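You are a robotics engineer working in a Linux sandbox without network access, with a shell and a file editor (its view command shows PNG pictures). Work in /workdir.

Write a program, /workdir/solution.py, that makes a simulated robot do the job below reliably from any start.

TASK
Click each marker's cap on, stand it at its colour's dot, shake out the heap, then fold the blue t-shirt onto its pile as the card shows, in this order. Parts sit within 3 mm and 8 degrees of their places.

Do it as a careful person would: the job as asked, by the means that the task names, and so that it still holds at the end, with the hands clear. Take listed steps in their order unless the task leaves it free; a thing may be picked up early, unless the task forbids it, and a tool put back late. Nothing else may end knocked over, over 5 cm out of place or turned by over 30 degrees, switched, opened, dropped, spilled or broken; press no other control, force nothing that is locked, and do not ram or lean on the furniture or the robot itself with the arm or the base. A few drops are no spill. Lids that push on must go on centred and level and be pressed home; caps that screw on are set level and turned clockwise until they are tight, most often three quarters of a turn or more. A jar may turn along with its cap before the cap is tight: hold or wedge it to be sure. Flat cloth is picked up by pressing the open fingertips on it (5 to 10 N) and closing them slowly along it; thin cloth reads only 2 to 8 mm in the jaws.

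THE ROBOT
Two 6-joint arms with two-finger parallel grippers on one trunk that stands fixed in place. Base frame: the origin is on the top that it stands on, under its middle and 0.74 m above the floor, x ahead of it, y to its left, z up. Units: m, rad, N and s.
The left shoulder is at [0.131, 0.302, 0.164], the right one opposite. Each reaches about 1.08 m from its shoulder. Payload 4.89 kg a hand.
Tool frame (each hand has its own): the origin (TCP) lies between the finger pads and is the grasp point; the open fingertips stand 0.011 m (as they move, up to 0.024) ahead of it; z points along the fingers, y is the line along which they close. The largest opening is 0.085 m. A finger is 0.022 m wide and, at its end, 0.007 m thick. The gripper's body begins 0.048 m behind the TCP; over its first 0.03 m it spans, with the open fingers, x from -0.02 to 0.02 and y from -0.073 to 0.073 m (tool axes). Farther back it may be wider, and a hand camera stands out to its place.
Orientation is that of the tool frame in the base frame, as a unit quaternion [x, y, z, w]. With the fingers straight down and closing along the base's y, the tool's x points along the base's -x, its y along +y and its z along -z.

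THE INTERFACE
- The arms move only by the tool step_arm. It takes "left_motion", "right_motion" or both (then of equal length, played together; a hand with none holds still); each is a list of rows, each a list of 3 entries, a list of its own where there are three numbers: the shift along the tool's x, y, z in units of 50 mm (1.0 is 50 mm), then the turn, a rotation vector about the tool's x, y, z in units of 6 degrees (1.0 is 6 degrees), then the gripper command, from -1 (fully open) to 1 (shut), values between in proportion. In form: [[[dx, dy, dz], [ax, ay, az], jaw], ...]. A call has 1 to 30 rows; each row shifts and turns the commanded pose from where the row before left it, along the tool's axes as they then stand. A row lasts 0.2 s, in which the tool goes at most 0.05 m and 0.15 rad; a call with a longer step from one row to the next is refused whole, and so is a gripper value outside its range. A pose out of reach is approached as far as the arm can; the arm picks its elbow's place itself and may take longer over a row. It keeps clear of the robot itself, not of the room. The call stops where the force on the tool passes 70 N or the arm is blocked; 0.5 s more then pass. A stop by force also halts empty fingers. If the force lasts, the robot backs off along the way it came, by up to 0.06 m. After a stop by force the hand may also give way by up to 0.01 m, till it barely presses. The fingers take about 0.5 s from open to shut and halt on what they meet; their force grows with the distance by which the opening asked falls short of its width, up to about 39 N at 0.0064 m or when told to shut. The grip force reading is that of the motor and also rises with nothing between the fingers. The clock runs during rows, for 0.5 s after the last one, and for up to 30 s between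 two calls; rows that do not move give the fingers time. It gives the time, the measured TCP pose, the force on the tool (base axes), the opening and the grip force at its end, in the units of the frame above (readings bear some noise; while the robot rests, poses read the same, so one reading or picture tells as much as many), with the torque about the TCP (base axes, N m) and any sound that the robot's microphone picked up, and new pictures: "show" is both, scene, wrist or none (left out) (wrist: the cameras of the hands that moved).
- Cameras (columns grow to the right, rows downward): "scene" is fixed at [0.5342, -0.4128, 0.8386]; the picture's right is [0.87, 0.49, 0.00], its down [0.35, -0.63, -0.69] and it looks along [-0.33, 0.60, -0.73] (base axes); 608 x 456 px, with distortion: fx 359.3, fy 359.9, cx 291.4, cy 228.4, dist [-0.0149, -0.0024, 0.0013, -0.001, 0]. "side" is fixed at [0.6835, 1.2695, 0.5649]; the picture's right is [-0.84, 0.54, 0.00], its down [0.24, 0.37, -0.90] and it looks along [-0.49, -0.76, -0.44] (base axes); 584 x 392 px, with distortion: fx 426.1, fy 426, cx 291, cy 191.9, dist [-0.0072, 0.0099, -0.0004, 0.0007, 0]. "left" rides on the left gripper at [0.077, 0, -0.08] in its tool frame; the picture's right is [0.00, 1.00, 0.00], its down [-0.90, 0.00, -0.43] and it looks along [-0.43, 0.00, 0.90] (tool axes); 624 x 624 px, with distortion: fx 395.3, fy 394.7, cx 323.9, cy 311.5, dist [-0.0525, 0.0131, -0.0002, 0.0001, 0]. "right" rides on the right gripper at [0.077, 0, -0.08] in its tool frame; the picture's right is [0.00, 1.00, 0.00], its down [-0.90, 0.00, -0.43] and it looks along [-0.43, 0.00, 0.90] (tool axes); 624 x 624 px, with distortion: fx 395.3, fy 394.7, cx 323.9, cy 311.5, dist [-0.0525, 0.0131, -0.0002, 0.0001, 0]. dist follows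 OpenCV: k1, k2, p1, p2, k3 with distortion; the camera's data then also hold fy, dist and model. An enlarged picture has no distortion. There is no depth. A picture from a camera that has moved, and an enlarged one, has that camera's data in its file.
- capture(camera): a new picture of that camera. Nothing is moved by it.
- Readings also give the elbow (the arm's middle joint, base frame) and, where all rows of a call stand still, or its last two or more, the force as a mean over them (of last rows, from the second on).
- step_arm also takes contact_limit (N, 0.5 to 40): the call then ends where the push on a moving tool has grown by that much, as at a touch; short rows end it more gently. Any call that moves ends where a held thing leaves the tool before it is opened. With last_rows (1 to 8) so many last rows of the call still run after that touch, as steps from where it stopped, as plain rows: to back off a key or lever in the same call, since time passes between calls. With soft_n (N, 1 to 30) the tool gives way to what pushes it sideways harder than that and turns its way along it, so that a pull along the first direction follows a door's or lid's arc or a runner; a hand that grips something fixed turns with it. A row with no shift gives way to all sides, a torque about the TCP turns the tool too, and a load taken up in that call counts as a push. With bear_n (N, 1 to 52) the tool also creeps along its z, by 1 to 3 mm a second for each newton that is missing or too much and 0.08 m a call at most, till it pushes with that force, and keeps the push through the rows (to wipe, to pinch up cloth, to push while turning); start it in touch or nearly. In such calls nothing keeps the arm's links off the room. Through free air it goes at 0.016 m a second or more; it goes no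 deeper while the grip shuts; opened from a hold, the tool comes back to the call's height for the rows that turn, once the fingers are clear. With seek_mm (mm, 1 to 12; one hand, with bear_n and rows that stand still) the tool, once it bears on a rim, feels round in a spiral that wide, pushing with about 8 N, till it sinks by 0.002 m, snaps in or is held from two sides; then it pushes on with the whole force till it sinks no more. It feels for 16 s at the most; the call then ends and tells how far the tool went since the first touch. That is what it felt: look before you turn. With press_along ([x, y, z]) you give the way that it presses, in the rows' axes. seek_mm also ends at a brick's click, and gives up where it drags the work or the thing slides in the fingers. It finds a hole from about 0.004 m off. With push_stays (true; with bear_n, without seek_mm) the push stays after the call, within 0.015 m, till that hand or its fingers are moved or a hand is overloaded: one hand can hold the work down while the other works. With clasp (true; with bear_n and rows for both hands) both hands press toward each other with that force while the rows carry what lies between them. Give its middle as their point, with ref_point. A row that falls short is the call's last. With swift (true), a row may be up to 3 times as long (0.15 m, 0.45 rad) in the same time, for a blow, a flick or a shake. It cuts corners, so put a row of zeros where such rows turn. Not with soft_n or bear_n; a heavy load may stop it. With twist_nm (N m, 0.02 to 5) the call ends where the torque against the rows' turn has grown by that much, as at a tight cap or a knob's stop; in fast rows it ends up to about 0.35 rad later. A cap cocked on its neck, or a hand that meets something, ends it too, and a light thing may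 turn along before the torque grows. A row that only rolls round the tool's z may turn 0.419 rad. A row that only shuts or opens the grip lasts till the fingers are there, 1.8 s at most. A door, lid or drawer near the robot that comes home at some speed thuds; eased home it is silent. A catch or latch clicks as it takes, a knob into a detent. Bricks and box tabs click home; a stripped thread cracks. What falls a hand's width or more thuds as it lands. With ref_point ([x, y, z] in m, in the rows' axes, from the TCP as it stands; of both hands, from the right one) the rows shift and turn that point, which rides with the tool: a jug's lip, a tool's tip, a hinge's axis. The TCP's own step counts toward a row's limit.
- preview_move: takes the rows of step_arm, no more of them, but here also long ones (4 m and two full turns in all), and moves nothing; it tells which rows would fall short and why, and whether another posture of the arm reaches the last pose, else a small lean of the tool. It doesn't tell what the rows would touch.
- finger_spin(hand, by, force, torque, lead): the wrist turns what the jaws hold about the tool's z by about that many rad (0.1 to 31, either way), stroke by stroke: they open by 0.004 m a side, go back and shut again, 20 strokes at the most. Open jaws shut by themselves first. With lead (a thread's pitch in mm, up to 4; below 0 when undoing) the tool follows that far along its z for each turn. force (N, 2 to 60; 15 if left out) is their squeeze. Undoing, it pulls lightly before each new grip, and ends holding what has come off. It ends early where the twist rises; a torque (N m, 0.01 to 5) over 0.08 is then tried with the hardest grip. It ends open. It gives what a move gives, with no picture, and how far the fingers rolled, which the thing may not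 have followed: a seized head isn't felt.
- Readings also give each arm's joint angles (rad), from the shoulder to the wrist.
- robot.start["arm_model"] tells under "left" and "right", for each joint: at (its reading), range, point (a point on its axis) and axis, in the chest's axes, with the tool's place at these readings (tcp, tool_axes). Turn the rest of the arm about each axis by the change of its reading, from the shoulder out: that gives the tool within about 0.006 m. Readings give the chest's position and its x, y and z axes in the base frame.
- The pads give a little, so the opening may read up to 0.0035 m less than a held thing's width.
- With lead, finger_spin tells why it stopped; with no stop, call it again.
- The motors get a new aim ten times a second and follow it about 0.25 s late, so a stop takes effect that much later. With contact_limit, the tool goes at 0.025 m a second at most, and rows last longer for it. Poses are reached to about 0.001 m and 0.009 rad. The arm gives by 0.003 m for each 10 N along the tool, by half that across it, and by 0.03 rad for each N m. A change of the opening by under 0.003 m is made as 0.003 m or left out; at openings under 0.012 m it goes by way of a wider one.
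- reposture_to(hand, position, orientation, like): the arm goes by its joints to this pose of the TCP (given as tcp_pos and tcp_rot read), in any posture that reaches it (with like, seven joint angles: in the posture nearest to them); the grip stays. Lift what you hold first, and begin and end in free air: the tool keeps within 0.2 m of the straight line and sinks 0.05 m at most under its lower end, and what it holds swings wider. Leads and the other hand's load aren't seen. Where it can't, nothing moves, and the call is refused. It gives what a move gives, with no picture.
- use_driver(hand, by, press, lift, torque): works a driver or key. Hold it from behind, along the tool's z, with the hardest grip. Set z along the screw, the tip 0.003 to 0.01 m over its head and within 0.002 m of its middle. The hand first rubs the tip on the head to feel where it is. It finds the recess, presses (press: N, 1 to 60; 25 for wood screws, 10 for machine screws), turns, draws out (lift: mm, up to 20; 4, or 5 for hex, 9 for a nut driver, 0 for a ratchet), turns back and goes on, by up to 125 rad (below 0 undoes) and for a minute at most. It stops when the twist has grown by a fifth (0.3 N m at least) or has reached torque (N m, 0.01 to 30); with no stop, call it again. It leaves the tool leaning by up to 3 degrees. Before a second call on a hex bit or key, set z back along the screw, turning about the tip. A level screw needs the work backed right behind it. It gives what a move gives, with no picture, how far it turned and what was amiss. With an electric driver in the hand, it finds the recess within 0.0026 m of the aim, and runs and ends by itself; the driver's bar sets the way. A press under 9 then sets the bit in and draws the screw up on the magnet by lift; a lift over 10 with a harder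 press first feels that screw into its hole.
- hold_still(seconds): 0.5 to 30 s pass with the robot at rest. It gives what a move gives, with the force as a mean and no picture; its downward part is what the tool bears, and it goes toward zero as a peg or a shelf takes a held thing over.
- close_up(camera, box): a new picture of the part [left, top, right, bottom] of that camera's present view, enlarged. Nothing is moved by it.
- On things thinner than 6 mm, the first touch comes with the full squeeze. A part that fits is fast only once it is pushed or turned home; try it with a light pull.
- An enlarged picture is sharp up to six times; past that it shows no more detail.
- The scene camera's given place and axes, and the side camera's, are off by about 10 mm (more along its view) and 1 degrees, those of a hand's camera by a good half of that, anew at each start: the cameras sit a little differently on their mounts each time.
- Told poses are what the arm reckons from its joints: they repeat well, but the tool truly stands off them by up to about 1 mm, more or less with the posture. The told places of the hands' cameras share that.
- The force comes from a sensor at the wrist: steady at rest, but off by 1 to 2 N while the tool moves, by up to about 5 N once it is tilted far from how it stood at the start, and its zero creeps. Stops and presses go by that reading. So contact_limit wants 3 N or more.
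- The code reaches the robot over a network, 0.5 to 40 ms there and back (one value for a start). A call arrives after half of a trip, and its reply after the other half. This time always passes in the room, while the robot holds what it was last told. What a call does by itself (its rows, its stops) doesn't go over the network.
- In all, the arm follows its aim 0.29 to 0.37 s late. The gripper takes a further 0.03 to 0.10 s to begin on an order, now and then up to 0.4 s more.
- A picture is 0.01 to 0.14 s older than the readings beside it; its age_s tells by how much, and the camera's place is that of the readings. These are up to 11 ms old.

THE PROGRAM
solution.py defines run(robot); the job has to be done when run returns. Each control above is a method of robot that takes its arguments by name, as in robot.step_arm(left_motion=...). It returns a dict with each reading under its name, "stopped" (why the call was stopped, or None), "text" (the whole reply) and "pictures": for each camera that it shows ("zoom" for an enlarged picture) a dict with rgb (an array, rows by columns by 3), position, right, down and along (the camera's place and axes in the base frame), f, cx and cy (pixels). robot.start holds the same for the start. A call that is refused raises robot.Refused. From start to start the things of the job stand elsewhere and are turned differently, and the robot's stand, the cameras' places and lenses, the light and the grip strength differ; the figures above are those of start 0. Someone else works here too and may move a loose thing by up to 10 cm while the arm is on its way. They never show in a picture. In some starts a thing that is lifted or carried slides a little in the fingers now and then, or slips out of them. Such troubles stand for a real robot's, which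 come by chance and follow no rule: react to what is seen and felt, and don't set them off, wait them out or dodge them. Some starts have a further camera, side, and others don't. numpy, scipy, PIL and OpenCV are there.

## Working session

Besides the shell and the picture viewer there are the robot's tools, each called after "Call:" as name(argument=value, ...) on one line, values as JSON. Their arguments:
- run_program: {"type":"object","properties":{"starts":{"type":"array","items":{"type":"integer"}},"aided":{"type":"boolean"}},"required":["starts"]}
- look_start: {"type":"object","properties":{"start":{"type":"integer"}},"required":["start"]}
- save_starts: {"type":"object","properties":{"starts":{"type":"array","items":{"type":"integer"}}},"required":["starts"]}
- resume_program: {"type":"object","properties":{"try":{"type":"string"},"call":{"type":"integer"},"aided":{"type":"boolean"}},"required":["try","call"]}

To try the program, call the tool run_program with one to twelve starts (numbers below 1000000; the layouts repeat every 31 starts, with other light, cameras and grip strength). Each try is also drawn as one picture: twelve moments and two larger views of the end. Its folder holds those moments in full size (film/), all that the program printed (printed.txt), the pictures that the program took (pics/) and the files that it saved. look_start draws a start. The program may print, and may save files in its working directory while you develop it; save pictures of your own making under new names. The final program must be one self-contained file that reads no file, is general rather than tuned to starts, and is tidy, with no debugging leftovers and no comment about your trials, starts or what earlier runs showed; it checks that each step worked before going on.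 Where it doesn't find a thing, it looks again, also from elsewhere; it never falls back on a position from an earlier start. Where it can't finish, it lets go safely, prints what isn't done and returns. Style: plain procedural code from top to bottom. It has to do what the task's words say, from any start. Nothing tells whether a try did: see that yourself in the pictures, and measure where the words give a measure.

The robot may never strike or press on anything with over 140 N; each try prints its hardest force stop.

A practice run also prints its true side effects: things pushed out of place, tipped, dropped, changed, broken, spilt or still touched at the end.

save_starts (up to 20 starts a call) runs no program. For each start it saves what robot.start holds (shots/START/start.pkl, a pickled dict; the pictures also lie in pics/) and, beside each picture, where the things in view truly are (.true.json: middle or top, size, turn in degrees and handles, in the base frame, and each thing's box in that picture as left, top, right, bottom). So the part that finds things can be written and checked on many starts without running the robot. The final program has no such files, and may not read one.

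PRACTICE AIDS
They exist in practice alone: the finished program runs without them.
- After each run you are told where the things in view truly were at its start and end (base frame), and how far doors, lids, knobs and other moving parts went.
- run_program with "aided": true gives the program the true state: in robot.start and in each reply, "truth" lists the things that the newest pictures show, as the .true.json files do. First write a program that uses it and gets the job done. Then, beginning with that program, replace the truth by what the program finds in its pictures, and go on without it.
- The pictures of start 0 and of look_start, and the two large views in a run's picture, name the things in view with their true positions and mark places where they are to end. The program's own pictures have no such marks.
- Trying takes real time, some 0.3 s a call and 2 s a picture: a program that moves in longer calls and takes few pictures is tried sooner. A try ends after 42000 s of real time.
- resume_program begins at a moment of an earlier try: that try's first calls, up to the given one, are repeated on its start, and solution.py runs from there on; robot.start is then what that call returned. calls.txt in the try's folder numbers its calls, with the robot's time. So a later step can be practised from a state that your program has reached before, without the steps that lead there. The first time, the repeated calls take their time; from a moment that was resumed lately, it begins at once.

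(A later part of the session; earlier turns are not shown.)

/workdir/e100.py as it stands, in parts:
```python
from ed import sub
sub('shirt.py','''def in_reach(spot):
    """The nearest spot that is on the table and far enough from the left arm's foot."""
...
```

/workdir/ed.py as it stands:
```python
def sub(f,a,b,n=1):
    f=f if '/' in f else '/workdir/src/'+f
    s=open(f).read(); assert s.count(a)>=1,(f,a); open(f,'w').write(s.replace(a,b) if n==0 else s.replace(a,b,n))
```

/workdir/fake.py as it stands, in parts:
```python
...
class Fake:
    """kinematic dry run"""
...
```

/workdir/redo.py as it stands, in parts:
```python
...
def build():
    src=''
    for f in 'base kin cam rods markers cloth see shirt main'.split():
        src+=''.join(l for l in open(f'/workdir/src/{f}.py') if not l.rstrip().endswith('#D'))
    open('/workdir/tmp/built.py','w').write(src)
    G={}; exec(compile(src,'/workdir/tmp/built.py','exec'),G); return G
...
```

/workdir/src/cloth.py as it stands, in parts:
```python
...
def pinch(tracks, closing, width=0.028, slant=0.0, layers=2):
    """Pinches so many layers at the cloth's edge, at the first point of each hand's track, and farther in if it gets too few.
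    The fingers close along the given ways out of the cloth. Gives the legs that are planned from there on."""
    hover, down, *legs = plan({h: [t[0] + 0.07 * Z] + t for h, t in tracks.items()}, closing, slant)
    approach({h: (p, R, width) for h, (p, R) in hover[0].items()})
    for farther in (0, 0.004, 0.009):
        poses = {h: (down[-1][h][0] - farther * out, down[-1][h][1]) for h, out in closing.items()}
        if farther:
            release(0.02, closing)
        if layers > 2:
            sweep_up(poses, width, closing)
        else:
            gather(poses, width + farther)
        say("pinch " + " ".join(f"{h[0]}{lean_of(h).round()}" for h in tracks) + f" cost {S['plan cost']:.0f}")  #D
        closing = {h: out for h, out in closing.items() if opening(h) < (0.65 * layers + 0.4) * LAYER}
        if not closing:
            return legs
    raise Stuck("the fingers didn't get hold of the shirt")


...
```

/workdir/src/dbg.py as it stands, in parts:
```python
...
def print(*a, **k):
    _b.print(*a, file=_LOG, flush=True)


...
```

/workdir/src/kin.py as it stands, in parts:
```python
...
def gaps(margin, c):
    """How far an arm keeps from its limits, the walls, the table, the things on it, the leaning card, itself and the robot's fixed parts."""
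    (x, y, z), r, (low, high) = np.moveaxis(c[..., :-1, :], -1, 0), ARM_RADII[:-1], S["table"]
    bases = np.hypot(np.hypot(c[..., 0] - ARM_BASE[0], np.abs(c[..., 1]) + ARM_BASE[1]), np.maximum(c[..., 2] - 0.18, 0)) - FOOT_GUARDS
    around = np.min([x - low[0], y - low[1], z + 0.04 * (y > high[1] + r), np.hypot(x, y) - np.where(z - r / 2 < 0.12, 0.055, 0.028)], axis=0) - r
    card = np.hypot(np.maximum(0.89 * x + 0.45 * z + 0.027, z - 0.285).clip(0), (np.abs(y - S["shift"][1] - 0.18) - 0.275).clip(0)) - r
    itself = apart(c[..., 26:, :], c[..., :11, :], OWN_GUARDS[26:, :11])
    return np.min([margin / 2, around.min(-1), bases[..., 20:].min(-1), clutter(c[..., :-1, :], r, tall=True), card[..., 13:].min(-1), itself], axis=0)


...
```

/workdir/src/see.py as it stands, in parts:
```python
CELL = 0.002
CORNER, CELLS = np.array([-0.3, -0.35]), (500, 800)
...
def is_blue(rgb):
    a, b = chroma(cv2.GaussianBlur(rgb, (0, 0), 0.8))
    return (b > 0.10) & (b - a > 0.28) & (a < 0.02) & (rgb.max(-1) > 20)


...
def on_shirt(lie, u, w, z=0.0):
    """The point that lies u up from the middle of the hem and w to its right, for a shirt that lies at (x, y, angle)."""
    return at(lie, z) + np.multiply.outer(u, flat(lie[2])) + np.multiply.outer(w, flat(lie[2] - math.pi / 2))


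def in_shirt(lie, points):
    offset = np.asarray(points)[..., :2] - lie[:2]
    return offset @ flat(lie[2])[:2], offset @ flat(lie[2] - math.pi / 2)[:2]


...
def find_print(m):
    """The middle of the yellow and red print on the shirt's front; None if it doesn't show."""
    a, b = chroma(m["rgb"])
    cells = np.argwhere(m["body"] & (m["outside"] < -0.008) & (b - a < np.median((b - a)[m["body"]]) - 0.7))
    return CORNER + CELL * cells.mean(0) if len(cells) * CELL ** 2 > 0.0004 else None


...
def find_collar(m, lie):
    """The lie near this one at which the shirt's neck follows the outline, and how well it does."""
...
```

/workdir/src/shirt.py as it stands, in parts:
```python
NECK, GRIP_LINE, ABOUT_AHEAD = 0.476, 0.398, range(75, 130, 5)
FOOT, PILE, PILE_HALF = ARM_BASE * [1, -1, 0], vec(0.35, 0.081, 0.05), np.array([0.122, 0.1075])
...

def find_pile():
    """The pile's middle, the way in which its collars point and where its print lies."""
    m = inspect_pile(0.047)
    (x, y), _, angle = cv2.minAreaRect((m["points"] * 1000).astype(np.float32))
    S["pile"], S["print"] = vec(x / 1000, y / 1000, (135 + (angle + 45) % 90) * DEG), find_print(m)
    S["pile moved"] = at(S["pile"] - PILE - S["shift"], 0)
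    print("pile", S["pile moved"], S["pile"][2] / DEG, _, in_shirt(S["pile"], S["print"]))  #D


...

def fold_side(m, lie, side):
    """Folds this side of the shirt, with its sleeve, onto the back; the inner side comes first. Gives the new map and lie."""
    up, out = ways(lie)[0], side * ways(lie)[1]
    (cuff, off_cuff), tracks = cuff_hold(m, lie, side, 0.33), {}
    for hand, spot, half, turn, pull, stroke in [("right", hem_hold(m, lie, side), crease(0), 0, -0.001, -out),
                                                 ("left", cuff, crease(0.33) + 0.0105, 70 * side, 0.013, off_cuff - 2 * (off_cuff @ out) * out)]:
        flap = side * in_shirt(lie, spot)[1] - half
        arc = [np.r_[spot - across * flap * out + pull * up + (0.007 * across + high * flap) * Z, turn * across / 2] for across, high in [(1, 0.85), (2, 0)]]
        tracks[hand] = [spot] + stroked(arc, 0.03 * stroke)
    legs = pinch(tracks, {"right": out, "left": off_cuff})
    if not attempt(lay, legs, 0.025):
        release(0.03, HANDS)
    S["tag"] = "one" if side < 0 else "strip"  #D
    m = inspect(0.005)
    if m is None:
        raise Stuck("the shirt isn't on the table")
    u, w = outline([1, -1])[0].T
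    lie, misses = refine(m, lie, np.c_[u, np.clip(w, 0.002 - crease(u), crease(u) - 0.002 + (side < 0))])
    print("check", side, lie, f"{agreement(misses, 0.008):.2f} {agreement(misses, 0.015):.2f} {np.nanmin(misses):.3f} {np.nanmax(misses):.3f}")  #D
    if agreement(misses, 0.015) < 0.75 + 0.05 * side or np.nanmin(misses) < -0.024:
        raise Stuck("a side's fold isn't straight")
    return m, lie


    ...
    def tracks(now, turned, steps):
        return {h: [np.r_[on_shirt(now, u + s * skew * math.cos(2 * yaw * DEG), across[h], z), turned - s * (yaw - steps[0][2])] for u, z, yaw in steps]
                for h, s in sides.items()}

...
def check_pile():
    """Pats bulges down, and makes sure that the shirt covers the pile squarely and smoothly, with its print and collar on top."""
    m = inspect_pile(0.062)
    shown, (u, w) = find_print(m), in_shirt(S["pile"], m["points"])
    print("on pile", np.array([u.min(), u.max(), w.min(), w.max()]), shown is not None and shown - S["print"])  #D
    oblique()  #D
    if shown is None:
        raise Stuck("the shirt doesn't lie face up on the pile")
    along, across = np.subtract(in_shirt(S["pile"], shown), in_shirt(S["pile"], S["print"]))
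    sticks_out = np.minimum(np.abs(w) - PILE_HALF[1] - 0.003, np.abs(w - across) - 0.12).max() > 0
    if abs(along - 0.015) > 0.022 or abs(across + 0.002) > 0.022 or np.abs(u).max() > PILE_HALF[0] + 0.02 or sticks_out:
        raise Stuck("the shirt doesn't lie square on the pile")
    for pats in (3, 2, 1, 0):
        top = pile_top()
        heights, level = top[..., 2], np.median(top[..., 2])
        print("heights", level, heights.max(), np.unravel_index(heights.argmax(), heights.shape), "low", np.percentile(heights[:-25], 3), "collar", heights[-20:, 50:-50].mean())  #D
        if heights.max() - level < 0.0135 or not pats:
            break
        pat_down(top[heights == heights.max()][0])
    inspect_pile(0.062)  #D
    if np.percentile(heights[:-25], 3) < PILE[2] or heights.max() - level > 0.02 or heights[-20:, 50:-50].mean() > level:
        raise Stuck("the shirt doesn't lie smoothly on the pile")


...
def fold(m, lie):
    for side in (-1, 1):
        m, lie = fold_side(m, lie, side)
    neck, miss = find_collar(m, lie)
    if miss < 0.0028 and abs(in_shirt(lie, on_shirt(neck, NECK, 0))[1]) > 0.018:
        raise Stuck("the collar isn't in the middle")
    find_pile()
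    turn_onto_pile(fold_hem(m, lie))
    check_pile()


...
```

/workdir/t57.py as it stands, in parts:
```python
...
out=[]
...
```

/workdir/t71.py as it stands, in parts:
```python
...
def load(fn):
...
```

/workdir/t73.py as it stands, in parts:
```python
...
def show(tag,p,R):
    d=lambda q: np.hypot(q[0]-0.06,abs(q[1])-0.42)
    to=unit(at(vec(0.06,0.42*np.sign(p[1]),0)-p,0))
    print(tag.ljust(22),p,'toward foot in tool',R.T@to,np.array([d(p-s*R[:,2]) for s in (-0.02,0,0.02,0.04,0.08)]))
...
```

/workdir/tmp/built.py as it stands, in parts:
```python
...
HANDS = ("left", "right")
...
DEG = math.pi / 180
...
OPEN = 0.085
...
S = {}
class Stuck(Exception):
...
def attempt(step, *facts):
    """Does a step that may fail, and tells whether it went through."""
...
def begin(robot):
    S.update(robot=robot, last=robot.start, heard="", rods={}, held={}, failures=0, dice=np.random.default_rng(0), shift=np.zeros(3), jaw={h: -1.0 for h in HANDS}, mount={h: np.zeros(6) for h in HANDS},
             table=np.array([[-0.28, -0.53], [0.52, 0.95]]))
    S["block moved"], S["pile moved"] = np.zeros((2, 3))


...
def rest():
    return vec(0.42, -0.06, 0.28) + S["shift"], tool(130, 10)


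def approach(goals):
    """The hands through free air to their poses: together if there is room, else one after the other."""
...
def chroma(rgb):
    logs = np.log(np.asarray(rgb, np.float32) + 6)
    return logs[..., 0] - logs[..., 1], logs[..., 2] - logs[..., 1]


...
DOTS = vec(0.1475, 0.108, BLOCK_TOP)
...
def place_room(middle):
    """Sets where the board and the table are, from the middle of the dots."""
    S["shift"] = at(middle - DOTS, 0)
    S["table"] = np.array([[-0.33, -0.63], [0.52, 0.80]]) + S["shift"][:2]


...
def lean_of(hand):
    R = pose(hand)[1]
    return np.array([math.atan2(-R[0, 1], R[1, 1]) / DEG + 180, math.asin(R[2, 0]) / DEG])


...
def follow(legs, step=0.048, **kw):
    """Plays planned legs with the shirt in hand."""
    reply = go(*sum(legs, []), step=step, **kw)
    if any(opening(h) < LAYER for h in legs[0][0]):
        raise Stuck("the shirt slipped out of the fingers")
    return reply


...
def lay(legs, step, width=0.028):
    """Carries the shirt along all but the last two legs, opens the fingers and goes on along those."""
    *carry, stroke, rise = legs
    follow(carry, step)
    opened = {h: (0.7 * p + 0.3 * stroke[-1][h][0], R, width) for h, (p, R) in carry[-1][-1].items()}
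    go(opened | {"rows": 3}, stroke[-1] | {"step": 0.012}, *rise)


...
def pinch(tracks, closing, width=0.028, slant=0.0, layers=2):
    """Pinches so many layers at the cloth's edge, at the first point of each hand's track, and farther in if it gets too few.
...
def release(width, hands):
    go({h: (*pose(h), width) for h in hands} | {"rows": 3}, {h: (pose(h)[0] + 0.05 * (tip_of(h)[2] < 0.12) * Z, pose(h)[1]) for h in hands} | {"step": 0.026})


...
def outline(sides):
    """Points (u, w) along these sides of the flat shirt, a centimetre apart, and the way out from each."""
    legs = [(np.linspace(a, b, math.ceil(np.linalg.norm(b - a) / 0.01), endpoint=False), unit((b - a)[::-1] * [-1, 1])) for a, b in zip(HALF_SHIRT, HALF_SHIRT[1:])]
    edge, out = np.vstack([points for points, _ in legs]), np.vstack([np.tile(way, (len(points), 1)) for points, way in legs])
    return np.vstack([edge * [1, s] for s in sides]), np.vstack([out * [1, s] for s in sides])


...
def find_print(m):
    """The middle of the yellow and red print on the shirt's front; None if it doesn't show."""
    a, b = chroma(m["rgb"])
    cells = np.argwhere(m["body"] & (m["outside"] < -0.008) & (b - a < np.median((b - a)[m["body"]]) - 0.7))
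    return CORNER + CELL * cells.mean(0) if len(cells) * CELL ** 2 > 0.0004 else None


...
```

```bash
cd /workdir && cp src/shirt.py src/shirt_v12.py && cp src/see.py src/see_v4.py && python - <<'E'
from ed import sub
sub('shirt.py','''def fold_side(m, lie, side):''','''def lay_in_turn(legs, tracks):
    """Lays the hem down before the sleeve, since the left shoulder swings over the hem's inner end."""
    heading = lean_of("left")[0]
    follow(legs, 0.025)
    lay(plan({"right": tracks["right"][2:]}), 0.025)
    approach({"right": (*rest(), OPEN)})
    lay(plan({"left": tracks["left"][1:] - np.r_[0, 0, 0, (lean_of("left")[0] - heading + 180) % 360 - 180]}), 0.025)


def fold_side(m, lie, side):''')
sub('shirt.py','''    legs = pinch(tracks, {"right": out, "left": off_cuff})
    if not attempt(lay, legs, 0.025):
        release(0.03, HANDS)
''','''    lagging = {"right": tracks["right"][:3], "left": [cuff + part * (tracks["left"][1][:3] - cuff) for part in (0, 0.4, 0.8)]}
    legs = pinch(tracks if side > 0 else lagging, {"right": out, "left": off_cuff})
    if not (attempt(lay, legs, 0.025) if side > 0 else attempt(lay_in_turn, legs, tracks)):
        release(0.03, HANDS)
''')
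E
cat > t109.py <<'E'
from redo import *
import pickle
np.set_printoptions(precision=3,suppress=True,linewidth=250)
g=G=build()
def stop(*a): raise Done
G['inspect']=stop; plan0=G['plan']; out=[]; first=[0]
def plan(given,closing=None,slant=0,spacing=0.09):
    legs=plan0(given,closing,slant,spacing)
    if spacing<0.09: out.append('fine'); return legs
    if closing: first[0]=math.atan2(closing['left'][1],closing['left'][0])*57.3+90
    for h in ('left','right'):
      if h in given:
        out.append(h[0])
        for leg in legs[1 if closing else 0:]:
            R=leg[-1][h][1]; out.append(f"({(math.atan2(-R[0,1],R[1,1])*57.3+180-first[0]*(h=='left')+180)%360-180:.0f},{math.asin(R[2,0])*57.3:.0f})")
    out.append('|')
    return legs
G['plan']=plan
for name,k in [('089_start288',407),('089_start288',567),('089_start302',395),('089_start302',766),('089_start298',348),('084_start252',417),('084_start256',333),('084_start258',416),('084_start259',319),('084_start270',435),('084_start270',514),('084_start270',559),('089_start280',348),('089_start296',351),('089_start281',525),('089_start331',348),('089_start308',357),('089_start292',608),('084_start254',355)]:
    sh,L=pickle.load(open(f'tmp/maps_{name}.pkl','rb')); _,m,lie,*_=[x for x in L if x[0]==k][0]
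    f=Fake(0,g); f.thick=0.003; g['S'].clear(); g['begin'](f); g['place_room'](g['DOTS']+sh); out.clear()
    try: g['fold_side'](m,lie,-1)
    except Done: pass
    except G['Stuck'] as e: out.append(str(e))
    print(name[9:],k,f'{lie[0]:.3f}',''.join(out))
E
python t109.py
```

```text
288 407 0.310 l(40,30)(20,30)(20,30)r(120,30)(100,30)(100,30)|r(100,30)(100,30)(100,30)|l(5,30)(-30,30)(-30,30)(-30,30)|
288 567 0.313 l(20,15)(20,30)(20,30)r(142,45)(122,45)(122,45)|r(122,45)(122,45)(122,45)|l(-15,30)(-50,30)(-50,30)(-50,30)|
302 395 0.345 l(20,30)(20,30)(20,30)r(161,45)(121,45)(121,45)|r(121,45)(121,45)(121,45)|l(-15,30)(-50,30)(-50,30)(-50,30)|
302 766 0.332 l(-160,-15)(-160,-15)(-160,-15)r(149,45)(129,45)(129,45)|r(129,45)(129,45)(129,45)|l(165,-15)(130,-15)(130,-15)(130,-15)|
298 348 0.356 l(-140,-30)(-160,-30)(-160,-30)r(105,30)(105,30)(105,30)|r(105,30)(105,30)(105,30)|l(-175,-30)(150,-30)(150,-30)(150,-30)|
252 417 0.328 l(20,30)(20,30)(20,30)r(158,45)(138,45)(118,30)|r(118,30)(118,30)(118,30)|l(-15,30)(-50,30)(-50,30)(-50,30)|
256 333 0.319 l(40,30)(20,30)(20,30)r(101,30)(101,30)(101,30)|r(101,30)(101,30)(101,30)|l(5,30)(-30,30)(-30,30)(-30,30)|
258 416 0.331 l(-120,-30)(-140,-30)(-160,-30)r(122,30)(122,30)(122,30)|r(122,30)(122,30)(122,30)|l(-155,-30)(170,-30)(170,-30)(170,-30)|
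!! call 3 (5 rows) close {('right', 'gaps'): (0.004, 4)} {'left': [0.03, 0.66, 0.04], 'right': [0.2, 0.36, 0.04]}
!! call 4 (3 rows) close {('right', 'gaps'): (0.004, 2)} {'left': [0.03, 0.66, 0.04], 'right': [0.2, 0.36, 0.04]}
!! call 5 (3 rows) close {('right', 'gaps'): (0.004, 2)} {'left': [0.03, 0.66, 0.04], 'right': [0.2, 0.36, 0.04]}
!! call 6 (3 rows) close {('right', 'gaps'): (0.004, 2)} {'left': [0.03, 0.66, 0.04], 'right': [0.2, 0.36, 0.04]}
!! call 7 (5 rows) close {('right', 'gaps'): (0.004, 4)} {'left': [0.03, 0.66, 0.04], 'right': [0.2, 0.36, 0.04]}
259 319 0.348 l(-160,-30)(-160,-30)(-160,-30)r(162,45)(122,45)(122,45)|r(122,45)(122,45)(122,45)|l(165,-30)(130,-30)(130,-30)(130,-30)|
270 435 0.337 l(-160,-30)(-160,-30)(-160,-30)r(161,45)(121,45)(121,45)|r(121,45)(121,45)(121,45)|l(165,-15)(130,-15)(130,-15)(130,-15)|
270 514 0.341 l(20,30)(20,30)(20,30)r(145,45)(105,45)(105,45)|r(105,45)(105,45)(105,45)|l(-15,30)(-50,30)(-50,30)(-50,30)|
270 559 0.345 l(-160,-30)(-160,-30)(-160,-30)r(148,45)(108,45)(108,45)|r(108,45)(108,45)(108,45)|l(165,-15)(130,0)(130,0)(130,0)|
280 348 0.328 l(0,45)(0,45)(0,45)r(100,30)(100,30)(100,30)|r(100,30)(100,30)(100,30)|l(-35,30)(-70,30)(-70,30)(-70,30)|
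296 351 0.339 l(0,45)(0,45)(0,45)r(102,30)(102,30)(102,30)|r(102,30)(102,30)(102,30)|l(-35,30)(-70,30)(-70,30)(-70,30)|
281 525 0.391 l(0,45)(0,45)(0,45)r(103,15)(103,15)(103,15)|r(103,15)(103,15)(103,15)|l(-35,30)(-70,30)(-70,30)(-70,30)|
331 348 0.279 l(0,45)(0,45)(-20,45)r(-92,-15)(-92,-15)(-92,-15)|r(-92,-15)(-92,-15)(-92,-15)|l(-35,30)(-70,30)(-70,30)(-70,30)|
308 357 0.319 l(0,45)(0,45)(0,45)r(-87,-15)(-87,-15)(-87,-15)|r(-87,-15)(-87,-15)(-87,-15)|l(-35,30)(-70,30)(-70,30)(-70,30)|
292 608 0.335 l(-20,45)(-20,45)(-20,45)r(-74,0)(-74,0)(-74,0)|r(-74,0)(-74,0)(-74,0)|l(-55,45)(-90,45)(-90,45)(-90,45)|
254 355 0.295 l(0,30)(0,30)(0,30)r(91,45)(91,45)(91,45)|r(91,45)(91,45)(91,45)|l(-35,30)(-70,30)(-70,30)(-70,30)|
```

```bash
cd /workdir && python - <<'E'
from ed import sub
sub('shirt.py','''[cuff + part * (tracks["left"][1][:3] - cuff) for part in (0, 0.4, 0.8)]}''','''[cuff + part * (tracks["left"][1][:3] - cuff - 0.025 * up) for part in (0, 0.35, 0.7)]}''')
sub('kin.py','''(np.abs(y - S["shift"][1] - 0.18) - 0.275).clip(0)) - r''','''(np.abs(y - S["shift"][1] - 0.18) - 0.275).clip(0)) - r + 0.015''')
E
python t109.py
```

```text
288 407 0.310 l(20,30)(20,30)(20,30)r(160,45)(140,45)(120,30)|r(120,30)(120,30)(120,30)|l(-15,30)(-50,30)(-50,30)(-50,30)|
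288 567 0.313 l(20,15)(20,15)(20,15)r(142,45)(122,45)(122,45)|r(122,45)(122,45)(122,45)|l(-15,15)(-50,15)(-50,15)(-50,15)|
302 395 0.345 l(20,30)(20,30)(20,30)r(161,45)(121,45)(121,45)|r(121,45)(121,45)(121,45)|l(-15,30)(-50,30)(-50,30)(-50,30)|
302 766 0.332 l(-160,-15)(-160,-15)(-160,-15)r(149,45)(129,45)(129,45)|r(129,45)(129,45)(129,45)|l(165,-15)(130,-15)(130,-15)(130,-15)|
298 348 0.356 l(-140,-30)(-160,-30)(-160,-30)r(105,30)(105,30)(105,30)|r(105,30)(105,30)(105,30)|l(-175,-30)(150,-30)(150,-30)(150,-30)|
252 417 0.328 l(20,30)(20,30)(20,30)r(158,45)(138,45)(118,30)|r(118,30)(118,30)(118,30)|l(-15,30)(-50,30)(-50,30)(-50,30)|
256 333 0.319 l(-140,-30)(-160,-30)(-160,-30)r(101,30)(101,30)(101,30)|r(101,30)(101,30)(101,30)|l(-175,-30)(150,-30)(150,-30)(150,-30)|
258 416 0.331 l(60,30)(40,30)(20,30)r(122,30)(122,30)(122,30)|r(122,30)(122,30)(122,30)|l(25,30)(-10,30)(-10,30)(-10,30)|
!! call 4 (6 rows) close {('right', 'gaps'): (0.004, 5)} {'left': [0.03, 0.66, 0.04], 'right': [0.2, 0.36, 0.04]}
!! call 5 (3 rows) close {('right', 'gaps'): (0.004, 2)} {'left': [0.03, 0.66, 0.04], 'right': [0.2, 0.36, 0.04]}
!! call 6 (3 rows) close {('right', 'gaps'): (0.004, 2)} {'left': [0.03, 0.66, 0.04], 'right': [0.2, 0.36, 0.04]}
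!! call 7 (3 rows) close {('right', 'gaps'): (0.004, 2)} {'left': [0.03, 0.66, 0.04], 'right': [0.2, 0.36, 0.04]}
!! call 8 (5 rows) close {('right', 'gaps'): (0.004, 4)} {'left': [0.03, 0.66, 0.04], 'right': [0.2, 0.36, 0.04]}
259 319 0.348 l(20,30)(20,30)(20,30)r(162,45)(122,45)(122,45)|r(122,45)(122,45)(122,45)|l(-15,30)(-50,30)(-50,30)(-50,30)|
270 435 0.337 l(20,30)(20,30)(20,30)r(161,45)(121,45)(121,45)|r(121,45)(121,45)(121,45)|l(-15,30)(-50,30)(-50,30)(-50,30)|
270 514 0.341 l(20,30)(20,30)(20,30)r(145,45)(105,45)(105,45)|r(105,45)(105,45)(105,45)|l(-15,30)(-50,30)(-50,30)(-50,30)|
270 559 0.345 l(-160,-30)(-160,-30)(-160,-30)r(148,45)(108,45)(108,45)|r(108,45)(108,45)(108,45)|l(165,-15)(130,0)(130,0)(130,0)|
280 348 0.328 l(0,45)(0,45)(-20,45)r(100,30)(100,30)(100,30)|r(100,30)(100,30)(100,30)|l(-35,30)(-70,30)(-70,30)(-70,30)|
296 351 0.339 l(0,45)(0,45)(0,45)r(102,30)(102,30)(102,30)|r(102,30)(102,30)(102,30)|l(-35,30)(-70,30)(-70,30)(-70,30)|
281 525 0.391 l(-20,45)(-20,45)(-20,45)r(-77,-15)(-77,-15)(-77,-15)|r(-77,-15)(-77,-15)(-77,-15)|l(-55,30)(-90,30)(-90,30)(-90,30)|
331 348 0.279 l(0,45)(0,45)(-20,45)r(-92,-15)(-92,-15)(-92,-15)|r(-92,-15)(-92,-15)(-92,-15)|l(-35,30)(-70,30)(-70,30)(-70,30)|
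308 357 0.319 l(0,45)(-20,45)(-20,45)r(-87,-15)(-87,-15)(-87,-15)|r(-87,-15)(-87,-15)(-87,-15)|l(-35,30)(-70,30)(-70,30)(-70,30)|
292 608 0.335 l(-20,45)(-20,58)(-20,58)r(-74,0)(-74,0)(-74,0)|r(-74,0)(-74,0)(-74,0)|l(-55,45)(-90,45)(-90,45)(-90,45)|
254 355 0.295 l(0,30)(0,30)(0,30)r(91,45)(91,45)(91,45)|r(91,45)(91,45)(91,45)|l(-35,30)(-70,30)(-70,30)(-70,30)|
```

```bash
cd /workdir && sed -i 's/plan({h: \[t\[0\] + 0.07 \* Z\] + t for/plan({h: [t[0] + 0.04 * Z] + t for/' src/cloth.py && python t109.py | cut -c1-150; sed -i 's/plan({h: \[t\[0\] + 0.04 \* Z\] + t for/plan({h: [t[0] + 0.07 * Z] + t for/' src/cloth.py
```

```text
288 407 0.310 l(0,15)(0,30)(20,30)r(160,45)(140,45)(120,30)|r(120,30)(120,30)(120,30)|l(-35,30)(-70,30)(-70,30)(-70,30)|
288 567 0.313 l(20,15)(20,15)(20,15)r(142,45)(122,45)(122,45)|r(122,45)(122,45)(122,45)|l(-15,15)(-50,15)(-50,15)(-50,15)|
302 395 0.345 l(20,30)(20,30)(20,30)r(161,45)(121,45)(121,45)|r(121,45)(121,45)(121,45)|l(-15,30)(-50,30)(-50,30)(-50,30)|
302 766 0.332 l(-160,-15)(-160,-15)(-160,-15)r(149,45)(129,45)(129,45)|r(129,45)(129,45)(129,45)|l(165,-15)(130,-15)(130,-15)(130,-15)|
298 348 0.356 l(-140,-30)(-160,-30)(-160,-30)r(105,30)(105,30)(105,30)|r(105,30)(105,30)(105,30)|l(-175,-30)(150,-30)(150,-30)(150,-30)|
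252 417 0.328 l(20,30)(20,30)(20,30)r(158,45)(138,45)(118,30)|r(118,30)(118,30)(118,30)|l(-15,30)(-50,30)(-50,30)(-50,30)|
256 333 0.319 l(-140,-30)(-160,-30)(-160,-30)r(101,30)(101,30)(101,30)|r(101,30)(101,30)(101,30)|l(-175,-30)(150,-30)(150,-30)(150,-30)|
258 416 0.331 l(-120,-30)(-140,-30)(-160,-30)r(122,30)(122,30)(122,30)|r(122,30)(122,30)(122,30)|l(-155,-30)(170,-30)(170,-30)(170,-30)|
!! call 3 (4 rows) close {('right', 'gaps'): (0.004, 3)} {'left': [0.03, 0.66, 0.04], 'right': [0.2, 0.36, 0.04]}
!! call 4 (3 rows) close {('right', 'gaps'): (0.004, 2)} {'left': [0.03, 0.66, 0.04], 'right': [0.2, 0.36, 0.04]}
!! call 5 (3 rows) close {('right', 'gaps'): (0.004, 2)} {'left': [0.03, 0.66, 0.04], 'right': [0.2, 0.36, 0.04]}
!! call 6 (3 rows) close {('right', 'gaps'): (0.004, 2)} {'left': [0.03, 0.66, 0.04], 'right': [0.2, 0.36, 0.04]}
!! call 7 (5 rows) close {('right', 'gaps'): (0.004, 4)} {'left': [0.03, 0.66, 0.04], 'right': [0.2, 0.36, 0.04]}
259 319 0.348 l(20,30)(20,30)(20,30)r(162,45)(122,45)(122,45)|r(122,45)(122,45)(122,45)|l(-15,30)(-50,30)(-50,30)(-50,30)|
270 435 0.337 l(20,30)(20,30)(20,30)r(161,45)(121,45)(121,45)|r(121,45)(121,45)(121,45)|l(-15,30)(-50,30)(-50,30)(-50,30)|
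270 514 0.341 l(0,30)(0,30)(0,30)r(145,45)(105,45)(105,45)|r(105,45)(105,45)(105,45)|l(-35,30)(-70,30)(-70,30)(-70,30)|
270 559 0.345 l(0,30)(0,30)(0,30)r(148,45)(108,45)(108,45)|r(108,45)(108,45)(108,45)|l(-35,30)(-70,30)(-70,30)(-70,30)|
280 348 0.328 l(0,45)(0,45)(-20,45)r(100,30)(100,30)(100,30)|r(100,30)(100,30)(100,30)|l(-35,30)(-70,30)(-70,30)(-70,30)|
296 351 0.339 l(0,45)(0,45)(0,45)r(102,30)(102,30)(102,30)|r(102,30)(102,30)(102,30)|l(-35,30)(-70,30)(-70,30)(-70,30)|
281 525 0.391 l(0,45)(0,58)(0,58)r(103,15)(103,15)(103,15)|r(103,15)(103,15)(103,15)|l(-35,30)(-70,30)(-70,30)(-70,30)|
331 348 0.279 l(0,45)(0,45)(-20,45)r(-92,-15)(-92,-15)(-92,-15)|r(-92,-15)(-92,-15)(-92,-15)|l(-35,30)(-70,30)(-70,30)(-70,30)|
308 357 0.319 l(0,45)(-20,45)(-20,45)r(-87,-15)(-87,-15)(-87,-15)|r(-87,-15)(-87,-15)(-87,-15)|l(-35,30)(-70,30)(-70,30)(-70,30)|
292 608 0.335 l(0,58)(-20,58)(-20,58)r(-74,0)(-74,0)(-74,0)|r(-74,0)(-74,0)(-74,0)|l(-35,45)(-70,45)(-70,45)(-70,45)|
254 355 0.295 l(0,30)(0,30)(0,30)r(91,45)(91,45)(91,45)|r(91,45)(91,45)(91,45)|l(-35,30)(-70,30)(-70,30)(-70,30)|
```

```bash
cd /workdir && W=240 N=5 python t105.py 084 089
```

```text
084_start248 369 [-0.115  0.125 -0.109  0.106] [0.013 0.009]
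084_start251 465 [-0.115  0.134 -0.102  0.107] [ 0.021 -0.008]
084_start252 476 [-0.115  0.127 -0.105  0.102] [0.011 0.011]
084_start254 415 [-0.113  0.134 -0.102  0.099] [ 0.023 -0.   ]
084_start256 393 [-0.115  0.127 -0.112  0.101] [0.014 0.007]
084_start258 477 [-0.107  0.136 -0.108  0.103] [ 0.028 -0.003]
084_start259 380 [-0.112  0.134 -0.111  0.101] [ 0.022 -0.005]
084_start260 374 [-0.113  0.133 -0.107  0.098] [ 0.015 -0.003]
084_start264 409 [-0.107  0.135 -0.102  0.1  ] [ 0.024 -0.005]
084_start270 618 [-0.109  0.141 -0.106  0.098] [ 0.026 -0.003]
089_start280 408 [-0.119  0.131 -0.108  0.107] [0.015 0.006]
089_start281 581 [-0.123  0.132 -0.119  0.114] [0.008 0.016]
089_start284 385 [-0.112  0.136 -0.113  0.104] [0.016 0.004]
089_start286 367 [-0.113  0.135 -0.103  0.103] [0.022 0.   ]
089_start294 543 [-0.116  0.13  -0.104  0.101] [ 0.016 -0.001]
089_start296 409 [-0.124  0.125 -0.11   0.101] [0.003 0.001]
089_start298 411 [-0.122  0.123 -0.109  0.098] [ 0.012 -0.006]
089_start302 457 [-0.113  0.135 -0.108  0.111] [0.022 0.02 ]
089_start302 826 [-0.109  0.141 -0.109  0.097] [0.039 0.009]
089_start308 415 [-0.111  0.126 -0.108  0.102] [0.042 0.003]
089_start308 831 [-0.122  0.125 -0.112  0.097] [0.035 0.025]
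089_start331 409 [-0.121  0.115 -0.104  0.113] [ 0.009 -0.004]
```

View /workdir/tmp/a.png

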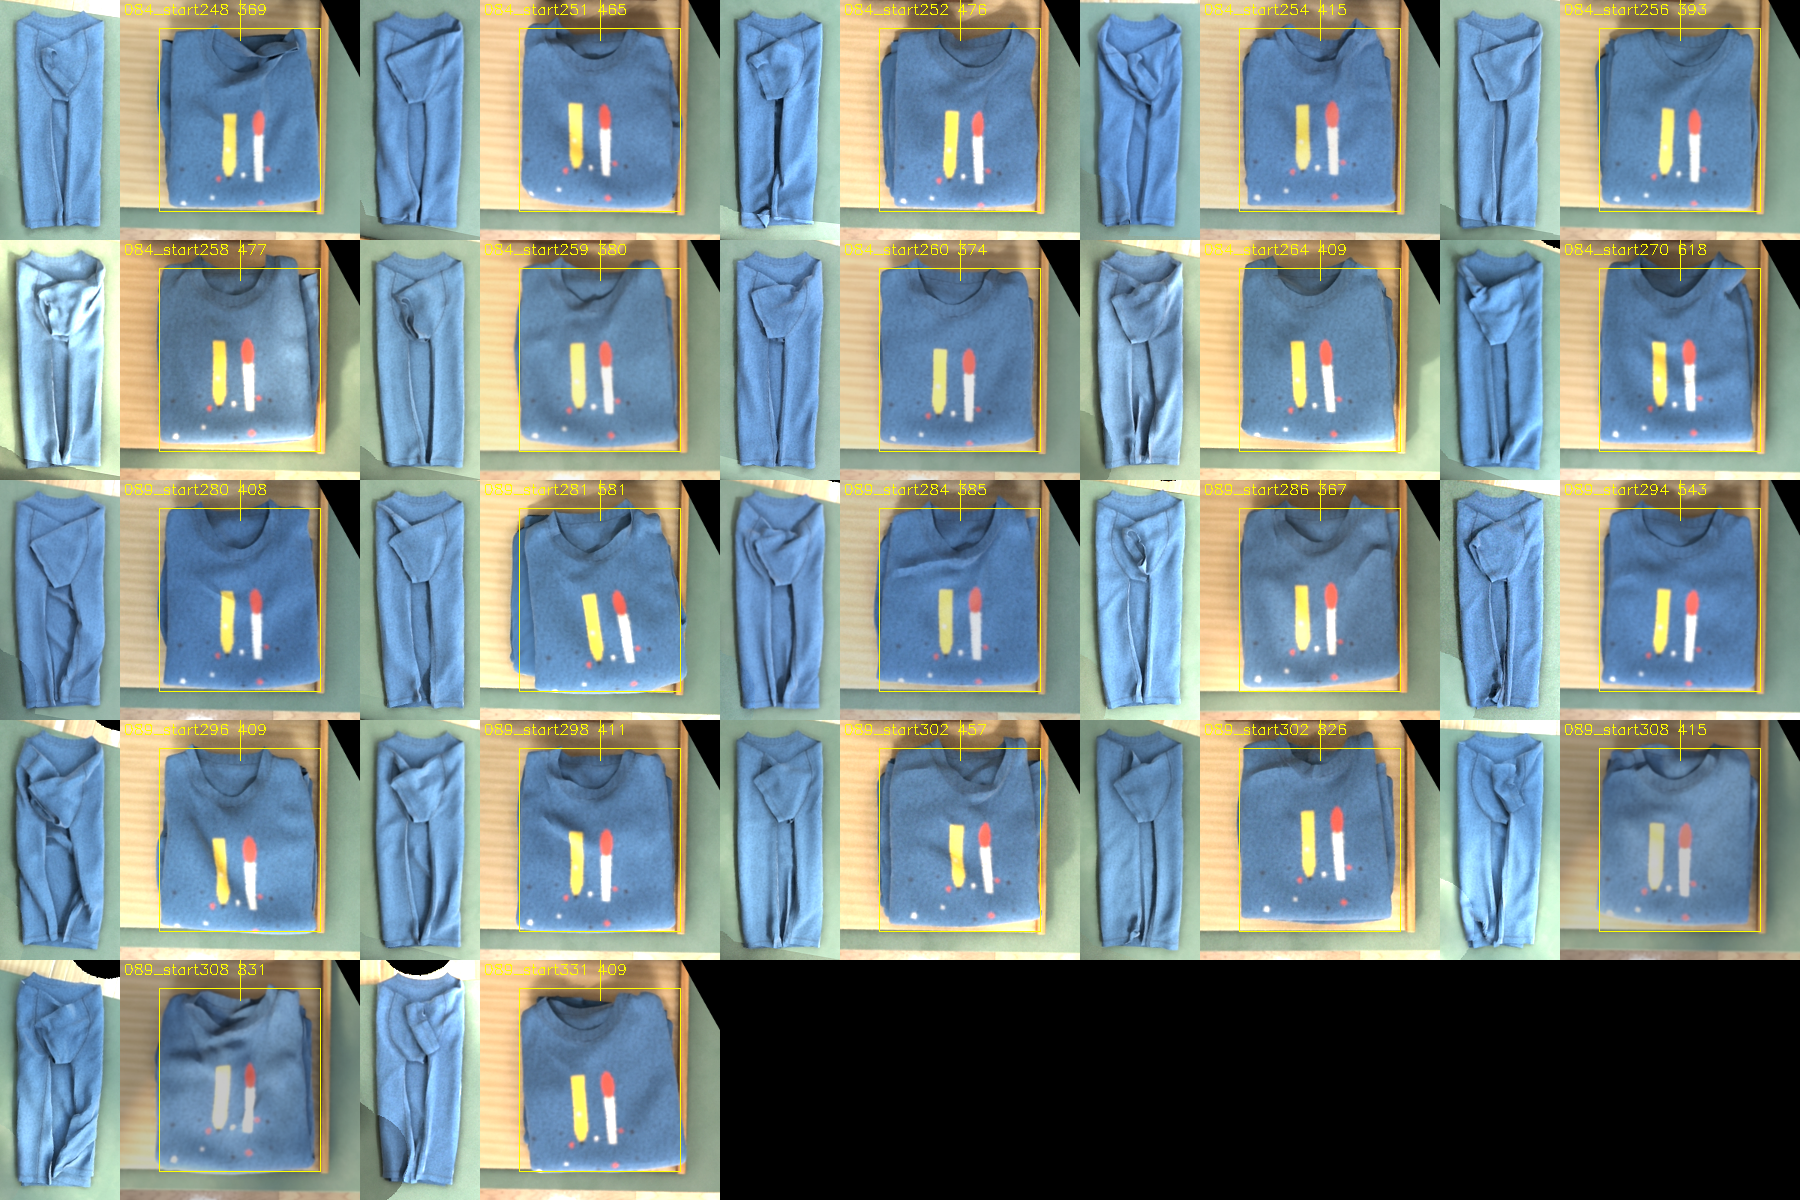

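```bash
cd /workdir && python - <<'E'
from ed import sub
sub('see.py','''    """The middle of the yellow and red print on the shirt's front; None if it doesn't show."""
    a, b = chroma(m["rgb"])
    cells = np.argwhere(m["body"] & (m["outside"] < -0.008) & (b - a < np.median((b - a)[m["body"]]) - 0.7))
    return CORNER + CELL * cells.mean(0) if len(cells) * CELL ** 2 > 0.0004 else None
''','''    """The middle of the yellow, red and white print on the shirt's front; None if it doesn't show."""
    (a, b), inner = chroma(m["rgb"]), m["body"] & (m["outside"] < -0.008)
    coloured = inner & (b - a < np.median((b - a)[m["body"]]) - 0.7)
    cells = np.argwhere(coloured | inner & (b - a < 0.15) & (m["rgb"].min(-1) > 200))
    return CORNER + CELL * cells.mean(0) if len(cells) * CELL ** 2 > 0.0004 and coloured.sum() * CELL ** 2 > 0.0002 else None
''')
sub('shirt.py','''    neck, miss = find_collar(m, lie)
    if miss < 0.0028 and abs(in_shirt(lie, on_shirt(neck, NECK, 0))[1]) > 0.018:
        raise Stuck("the collar isn't in the middle")
    find_pile()
    turn''','''    find_pile()
    turn''')
E
W=240 N=5 python t105.py 084 089
cat > t110.py <<'E'
from redo import *
import pickle
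G=build(); globals().update({k:v for k,v in G.items() if k[0]!='_'}); begin(Fake(0,G))
for f in sorted(glob.glob('tmp/maps_08*')):
    sh,L=pickle.load(open(f,'rb')); o=[]
    for k,m,*_ in L:
        if not m: continue
        (a, b), inner = chroma(m["rgb"]), m["body"] & (m["outside"] < -0.008)
        c = inner & (b - a < np.median((b - a)[m["body"]]) - 0.7); w=inner & (b - a < 0.15) & (m["rgb"].min(-1) > 200)&~c
        o.append(f'{c.sum()}+{w.sum()}')
    print(f[9:-4],*o)
E
python t110.py
```

```text
084_start248 369 [-0.115  0.125 -0.109  0.106] [0.011 0.012]
084_start251 465 [-0.115  0.134 -0.102  0.107] [ 0.016 -0.002]
084_start252 476 [-0.115  0.127 -0.105  0.102] [0.01  0.012]
084_start254 415 [-0.113  0.134 -0.102  0.099] [0.017 0.006]
084_start256 393 [-0.115  0.127 -0.112  0.101] [0.012 0.009]
084_start258 477 [-0.107  0.136 -0.108  0.103] [ 0.028 -0.002]
084_start259 380 [-0.112  0.134 -0.111  0.101] [ 0.023 -0.005]
084_start260 374 [-0.113  0.133 -0.107  0.098] [ 0.014 -0.002]
084_start264 409 [-0.107  0.135 -0.102  0.1  ] [0.019 0.001]
084_start270 618 [-0.109  0.141 -0.106  0.098] [0.022 0.001]
089_start280 408 [-0.119  0.131 -0.108  0.107] [0.013 0.009]
089_start281 581 [-0.123  0.132 -0.119  0.114] [0.007 0.019]
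089_start284 385 [-0.112  0.136 -0.113  0.104] [0.013 0.008]
089_start286 367 [-0.113  0.135 -0.103  0.103] [ 0.022 -0.   ]
089_start294 543 [-0.116  0.13  -0.104  0.101] [0.014 0.002]
089_start296 409 [-0.124  0.125 -0.11   0.101] [0.003 0.002]
089_start298 411 [-0.122  0.123 -0.109  0.098] [ 0.01  -0.005]
089_start302 457 [-0.113  0.135 -0.108  0.111] [0.021 0.021]
089_start302 826 [-0.109  0.141 -0.109  0.097] [0.038 0.009]
089_start308 415 [-0.111  0.126 -0.108  0.102] [ 0.021 -0.009]
089_start308 831 [-0.122  0.125 -0.112  0.097] [ 0.019 -0.003]
089_start331 409 [-0.121  0.115 -0.104  0.113] [ 0.009 -0.004]
084_start248 486+174 0+0 0+0 0+0
084_start251 486+103 0+0 0+0 0+0
084_start252 502+76 0+0 0+0 0+0 0+0
084_start254 607+62 0+0 0+0 0+0 0+0 0+0
084_start256 501+157 0+0 0+0 0+0
084_start258 478+99 0+0 0+0 474+204 0+0 0+0 0+0
084_start259 427+122 0+0 0+0 0+0
084_start260 426+104 0+0 0+0 0+0
084_start262 472+108 0+0 0+0 0+0 0+0 0+0 0+0 0+0 0+0 0+0 0+0 0+0 0+0 0+0 0+0 0+0 480+136 0+0 0+0 0+0 485+74 471+98
084_start264 390+225 0+0 0+0 0+0 0+0
084_start270 515+66 0+0 0+0 0+0 0+0 543+105 0+0 0+0 0+0 0+0 412+67 0+0 0+0 0+0 542+113 0+0 0+0 0+0
084_start273
089_start280 514+146 0+0 0+0 0+0 0+0
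089_start281 498+0 0+0 0+0 0+0 486+76 0+0 0+0 0+0 0+0 446+44 0+0 0+0 0+0 511+59 0+0 0+0 0+0 116+0 339+0 472+46 0+0 0+0 0+0 0+0 0+0
089_start284 521+121 0+0 0+0 0+0
089_start286 472+48 0+0 0+0 0+0
089_start288 459+47 0+0 0+0 0+0 520+100 0+0 0+0 0+0 0+0 0+0 0+0 0+0 0+0 513+31 0+0 0+0 0+0 0+0 0+0 0+0 0+0 204+0 0+0
089_start292 510+52 0+0 0+0 0+0 493+61 0+0 0+0 0+0 0+0 523+136 0+0 0+0 0+0 0+0 487+49 0+0 0+0 0+0 0+0 0+0 482+72 0+0 518+52 0+0 0+0
089_start294 474+0 0+0 0+0 0+0
089_start296 466+74 0+0 0+0 0+0 0+0
089_start298 499+0 0+0 0+0 0+0
089_start302 450+111 0+0 0+0 0+0 132+173 0+0 4+0 0+0 0+0 0+0 408+109 0+0 0+0 0+0 0+0 390+147 0+0 0+0 0+0
089_start308 431+133 0+0 0+0 0+0 0+0 93+65 0+0 0+0 474+152 0+0 0+0 0+0 431+119 0+0 0+0 0+0 0+0 0+0 470+139 0+0 0+0 0+0 442+127 0+0 0+0 0+0
089_start331 467+68 0+0 0+0 0+0 0+0
```

```bash
cd /workdir && python - <<'E'
from ed import sub
sub('see.py','''    cells = np.argwhere(coloured | inner & (b - a < 0.15) & (m["rgb"].min(-1) > 200))
    return CORNER + CELL * cells.mean(0) if len(cells) * CELL ** 2 > 0.0004 and coloured.sum() * CELL ** 2 > 0.0002 else None
''','''    return CORNER + CELL * np.argwhere(coloured | inner & ~is_blue(m["rgb"])).mean(0) if coloured.sum() * CELL ** 2 > 0.0003 else None
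''')
E
W=240 N=5 python t105.py 084 089
```

```text
084_start248 369 [-0.115  0.125 -0.109  0.106] [0.011 0.012]
084_start251 465 [-0.115  0.134 -0.102  0.107] [ 0.019 -0.006]
084_start252 476 [-0.115  0.127 -0.105  0.102] [0.01  0.012]
084_start254 415 [-0.113  0.134 -0.102  0.099] [0.019 0.004]
084_start256 393 [-0.115  0.127 -0.112  0.101] [0.013 0.008]
084_start258 477 [-0.107  0.136 -0.108  0.103] [ 0.027 -0.003]
084_start259 380 [-0.112  0.134 -0.111  0.101] [ 0.022 -0.005]
084_start260 374 [-0.113  0.133 -0.107  0.098] [ 0.014 -0.003]
084_start264 409 [-0.107  0.135 -0.102  0.1  ] [ 0.025 -0.004]
084_start270 618 [-0.109  0.141 -0.106  0.098] [ 0.023 -0.002]
089_start280 408 [-0.119  0.131 -0.108  0.107] [0.013 0.01 ]
089_start281 581 [-0.123  0.132 -0.119  0.114] [0.007 0.019]
089_start284 385 [-0.112  0.136 -0.113  0.104] [0.015 0.007]
089_start286 367 [-0.113  0.135 -0.103  0.103] [ 0.021 -0.001]
089_start294 543 [-0.116  0.13  -0.104  0.101] [0.014 0.001]
089_start296 409 [-0.124  0.125 -0.11   0.101] [0.002 0.001]
089_start298 411 [-0.122  0.123 -0.109  0.098] [ 0.011 -0.006]
089_start302 457 [-0.113  0.135 -0.108  0.111] [0.02  0.021]
089_start302 826 [-0.109  0.141 -0.109  0.097] [0.037 0.009]
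089_start308 415 [-0.111  0.126 -0.108  0.102] [ 0.021 -0.009]
089_start308 831 [-0.122  0.125 -0.112  0.097] [ 0.017 -0.002]
089_start331 409 [-0.121  0.115 -0.104  0.113] [ 0.008 -0.001]
```

```bash
cd /workdir && python - <<'E'
from ed import sub
sub('shirt.py','''np.minimum(np.abs(w) - PILE_HALF[1] - 0.003, np.abs(w - across) - 0.12).max() > 0
    if abs(along - 0.015) > 0.022 or abs(across + 0.002) > 0.022 or np.abs(u).max() > PILE_HALF[0] + 0.02 or sticks_out:''','''np.minimum(np.abs(w) - PILE_HALF[1] - 0.01, np.abs(w - across) - 0.122).max() > 0
    if abs(along - 0.015) > 0.028 or abs(across) > 0.028 or np.abs(u).max() > PILE_HALF[0] + 0.024 or sticks_out:''')
E
cat > t111.py <<'E'
"""face-down, about flat maps with the template"""
from redo import *
import pickle
G=build(); globals().update({k:v for k,v in G.items() if k[0]!='_'}); begin(Fake(0,G))
ims=[]
for f in sorted(sum([glob.glob('tmp/maps_'+a+'*') for a in sys.argv[1:]],[])):
    sh,L=pickle.load(open(f,'rb')); place_room(DOTS+sh)
    for k,m,lie,share,*_ in L:
        if not m or len(m['points'])*CELL**2<float(os.environ.get('A',0.14)) or find_print(m) is not None or share>float(os.environ.get('S',0.91)): continue
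        c=0.0024; grid=on_shirt(lie,*np.mgrid[0.53:-0.06:-c,-0.31:0.31:c]); q=((grid[...,:2]-CORNER)/CELL).astype(np.float32)
        im=cv2.remap(m['rgb'],q[...,1],q[...,0],cv2.INTER_CUBIC)[:,:,::-1].copy(); med=np.median(im[80:-80,80:-80,0]); im=np.clip((im/med*170.-170)*1.6+185,0,255).astype(np.uint8)
        for u,w in outline([1,-1])[0]: cv2.circle(im,(int((w+0.31)/c),int((0.53-u)/c)),0,(0,0,255),-1)
        cv2.putText(im,f[18:-4]+f' {k} {share:.2f} {sh[1]:.2f} {lie[2]/DEG:.0f}',(3,240),0,0.5,(0,0,0),2); ims.append(im)
n=7; ims+=[np.zeros_like(ims[0])]*(-len(ims)%n)
cv2.imwrite('tmp/a.png',np.vstack([np.hstack(ims[i:i+n]) for i in range(0,len(ims),n)]))
E
python t111.py 084 089
```

```text
(no output)
```

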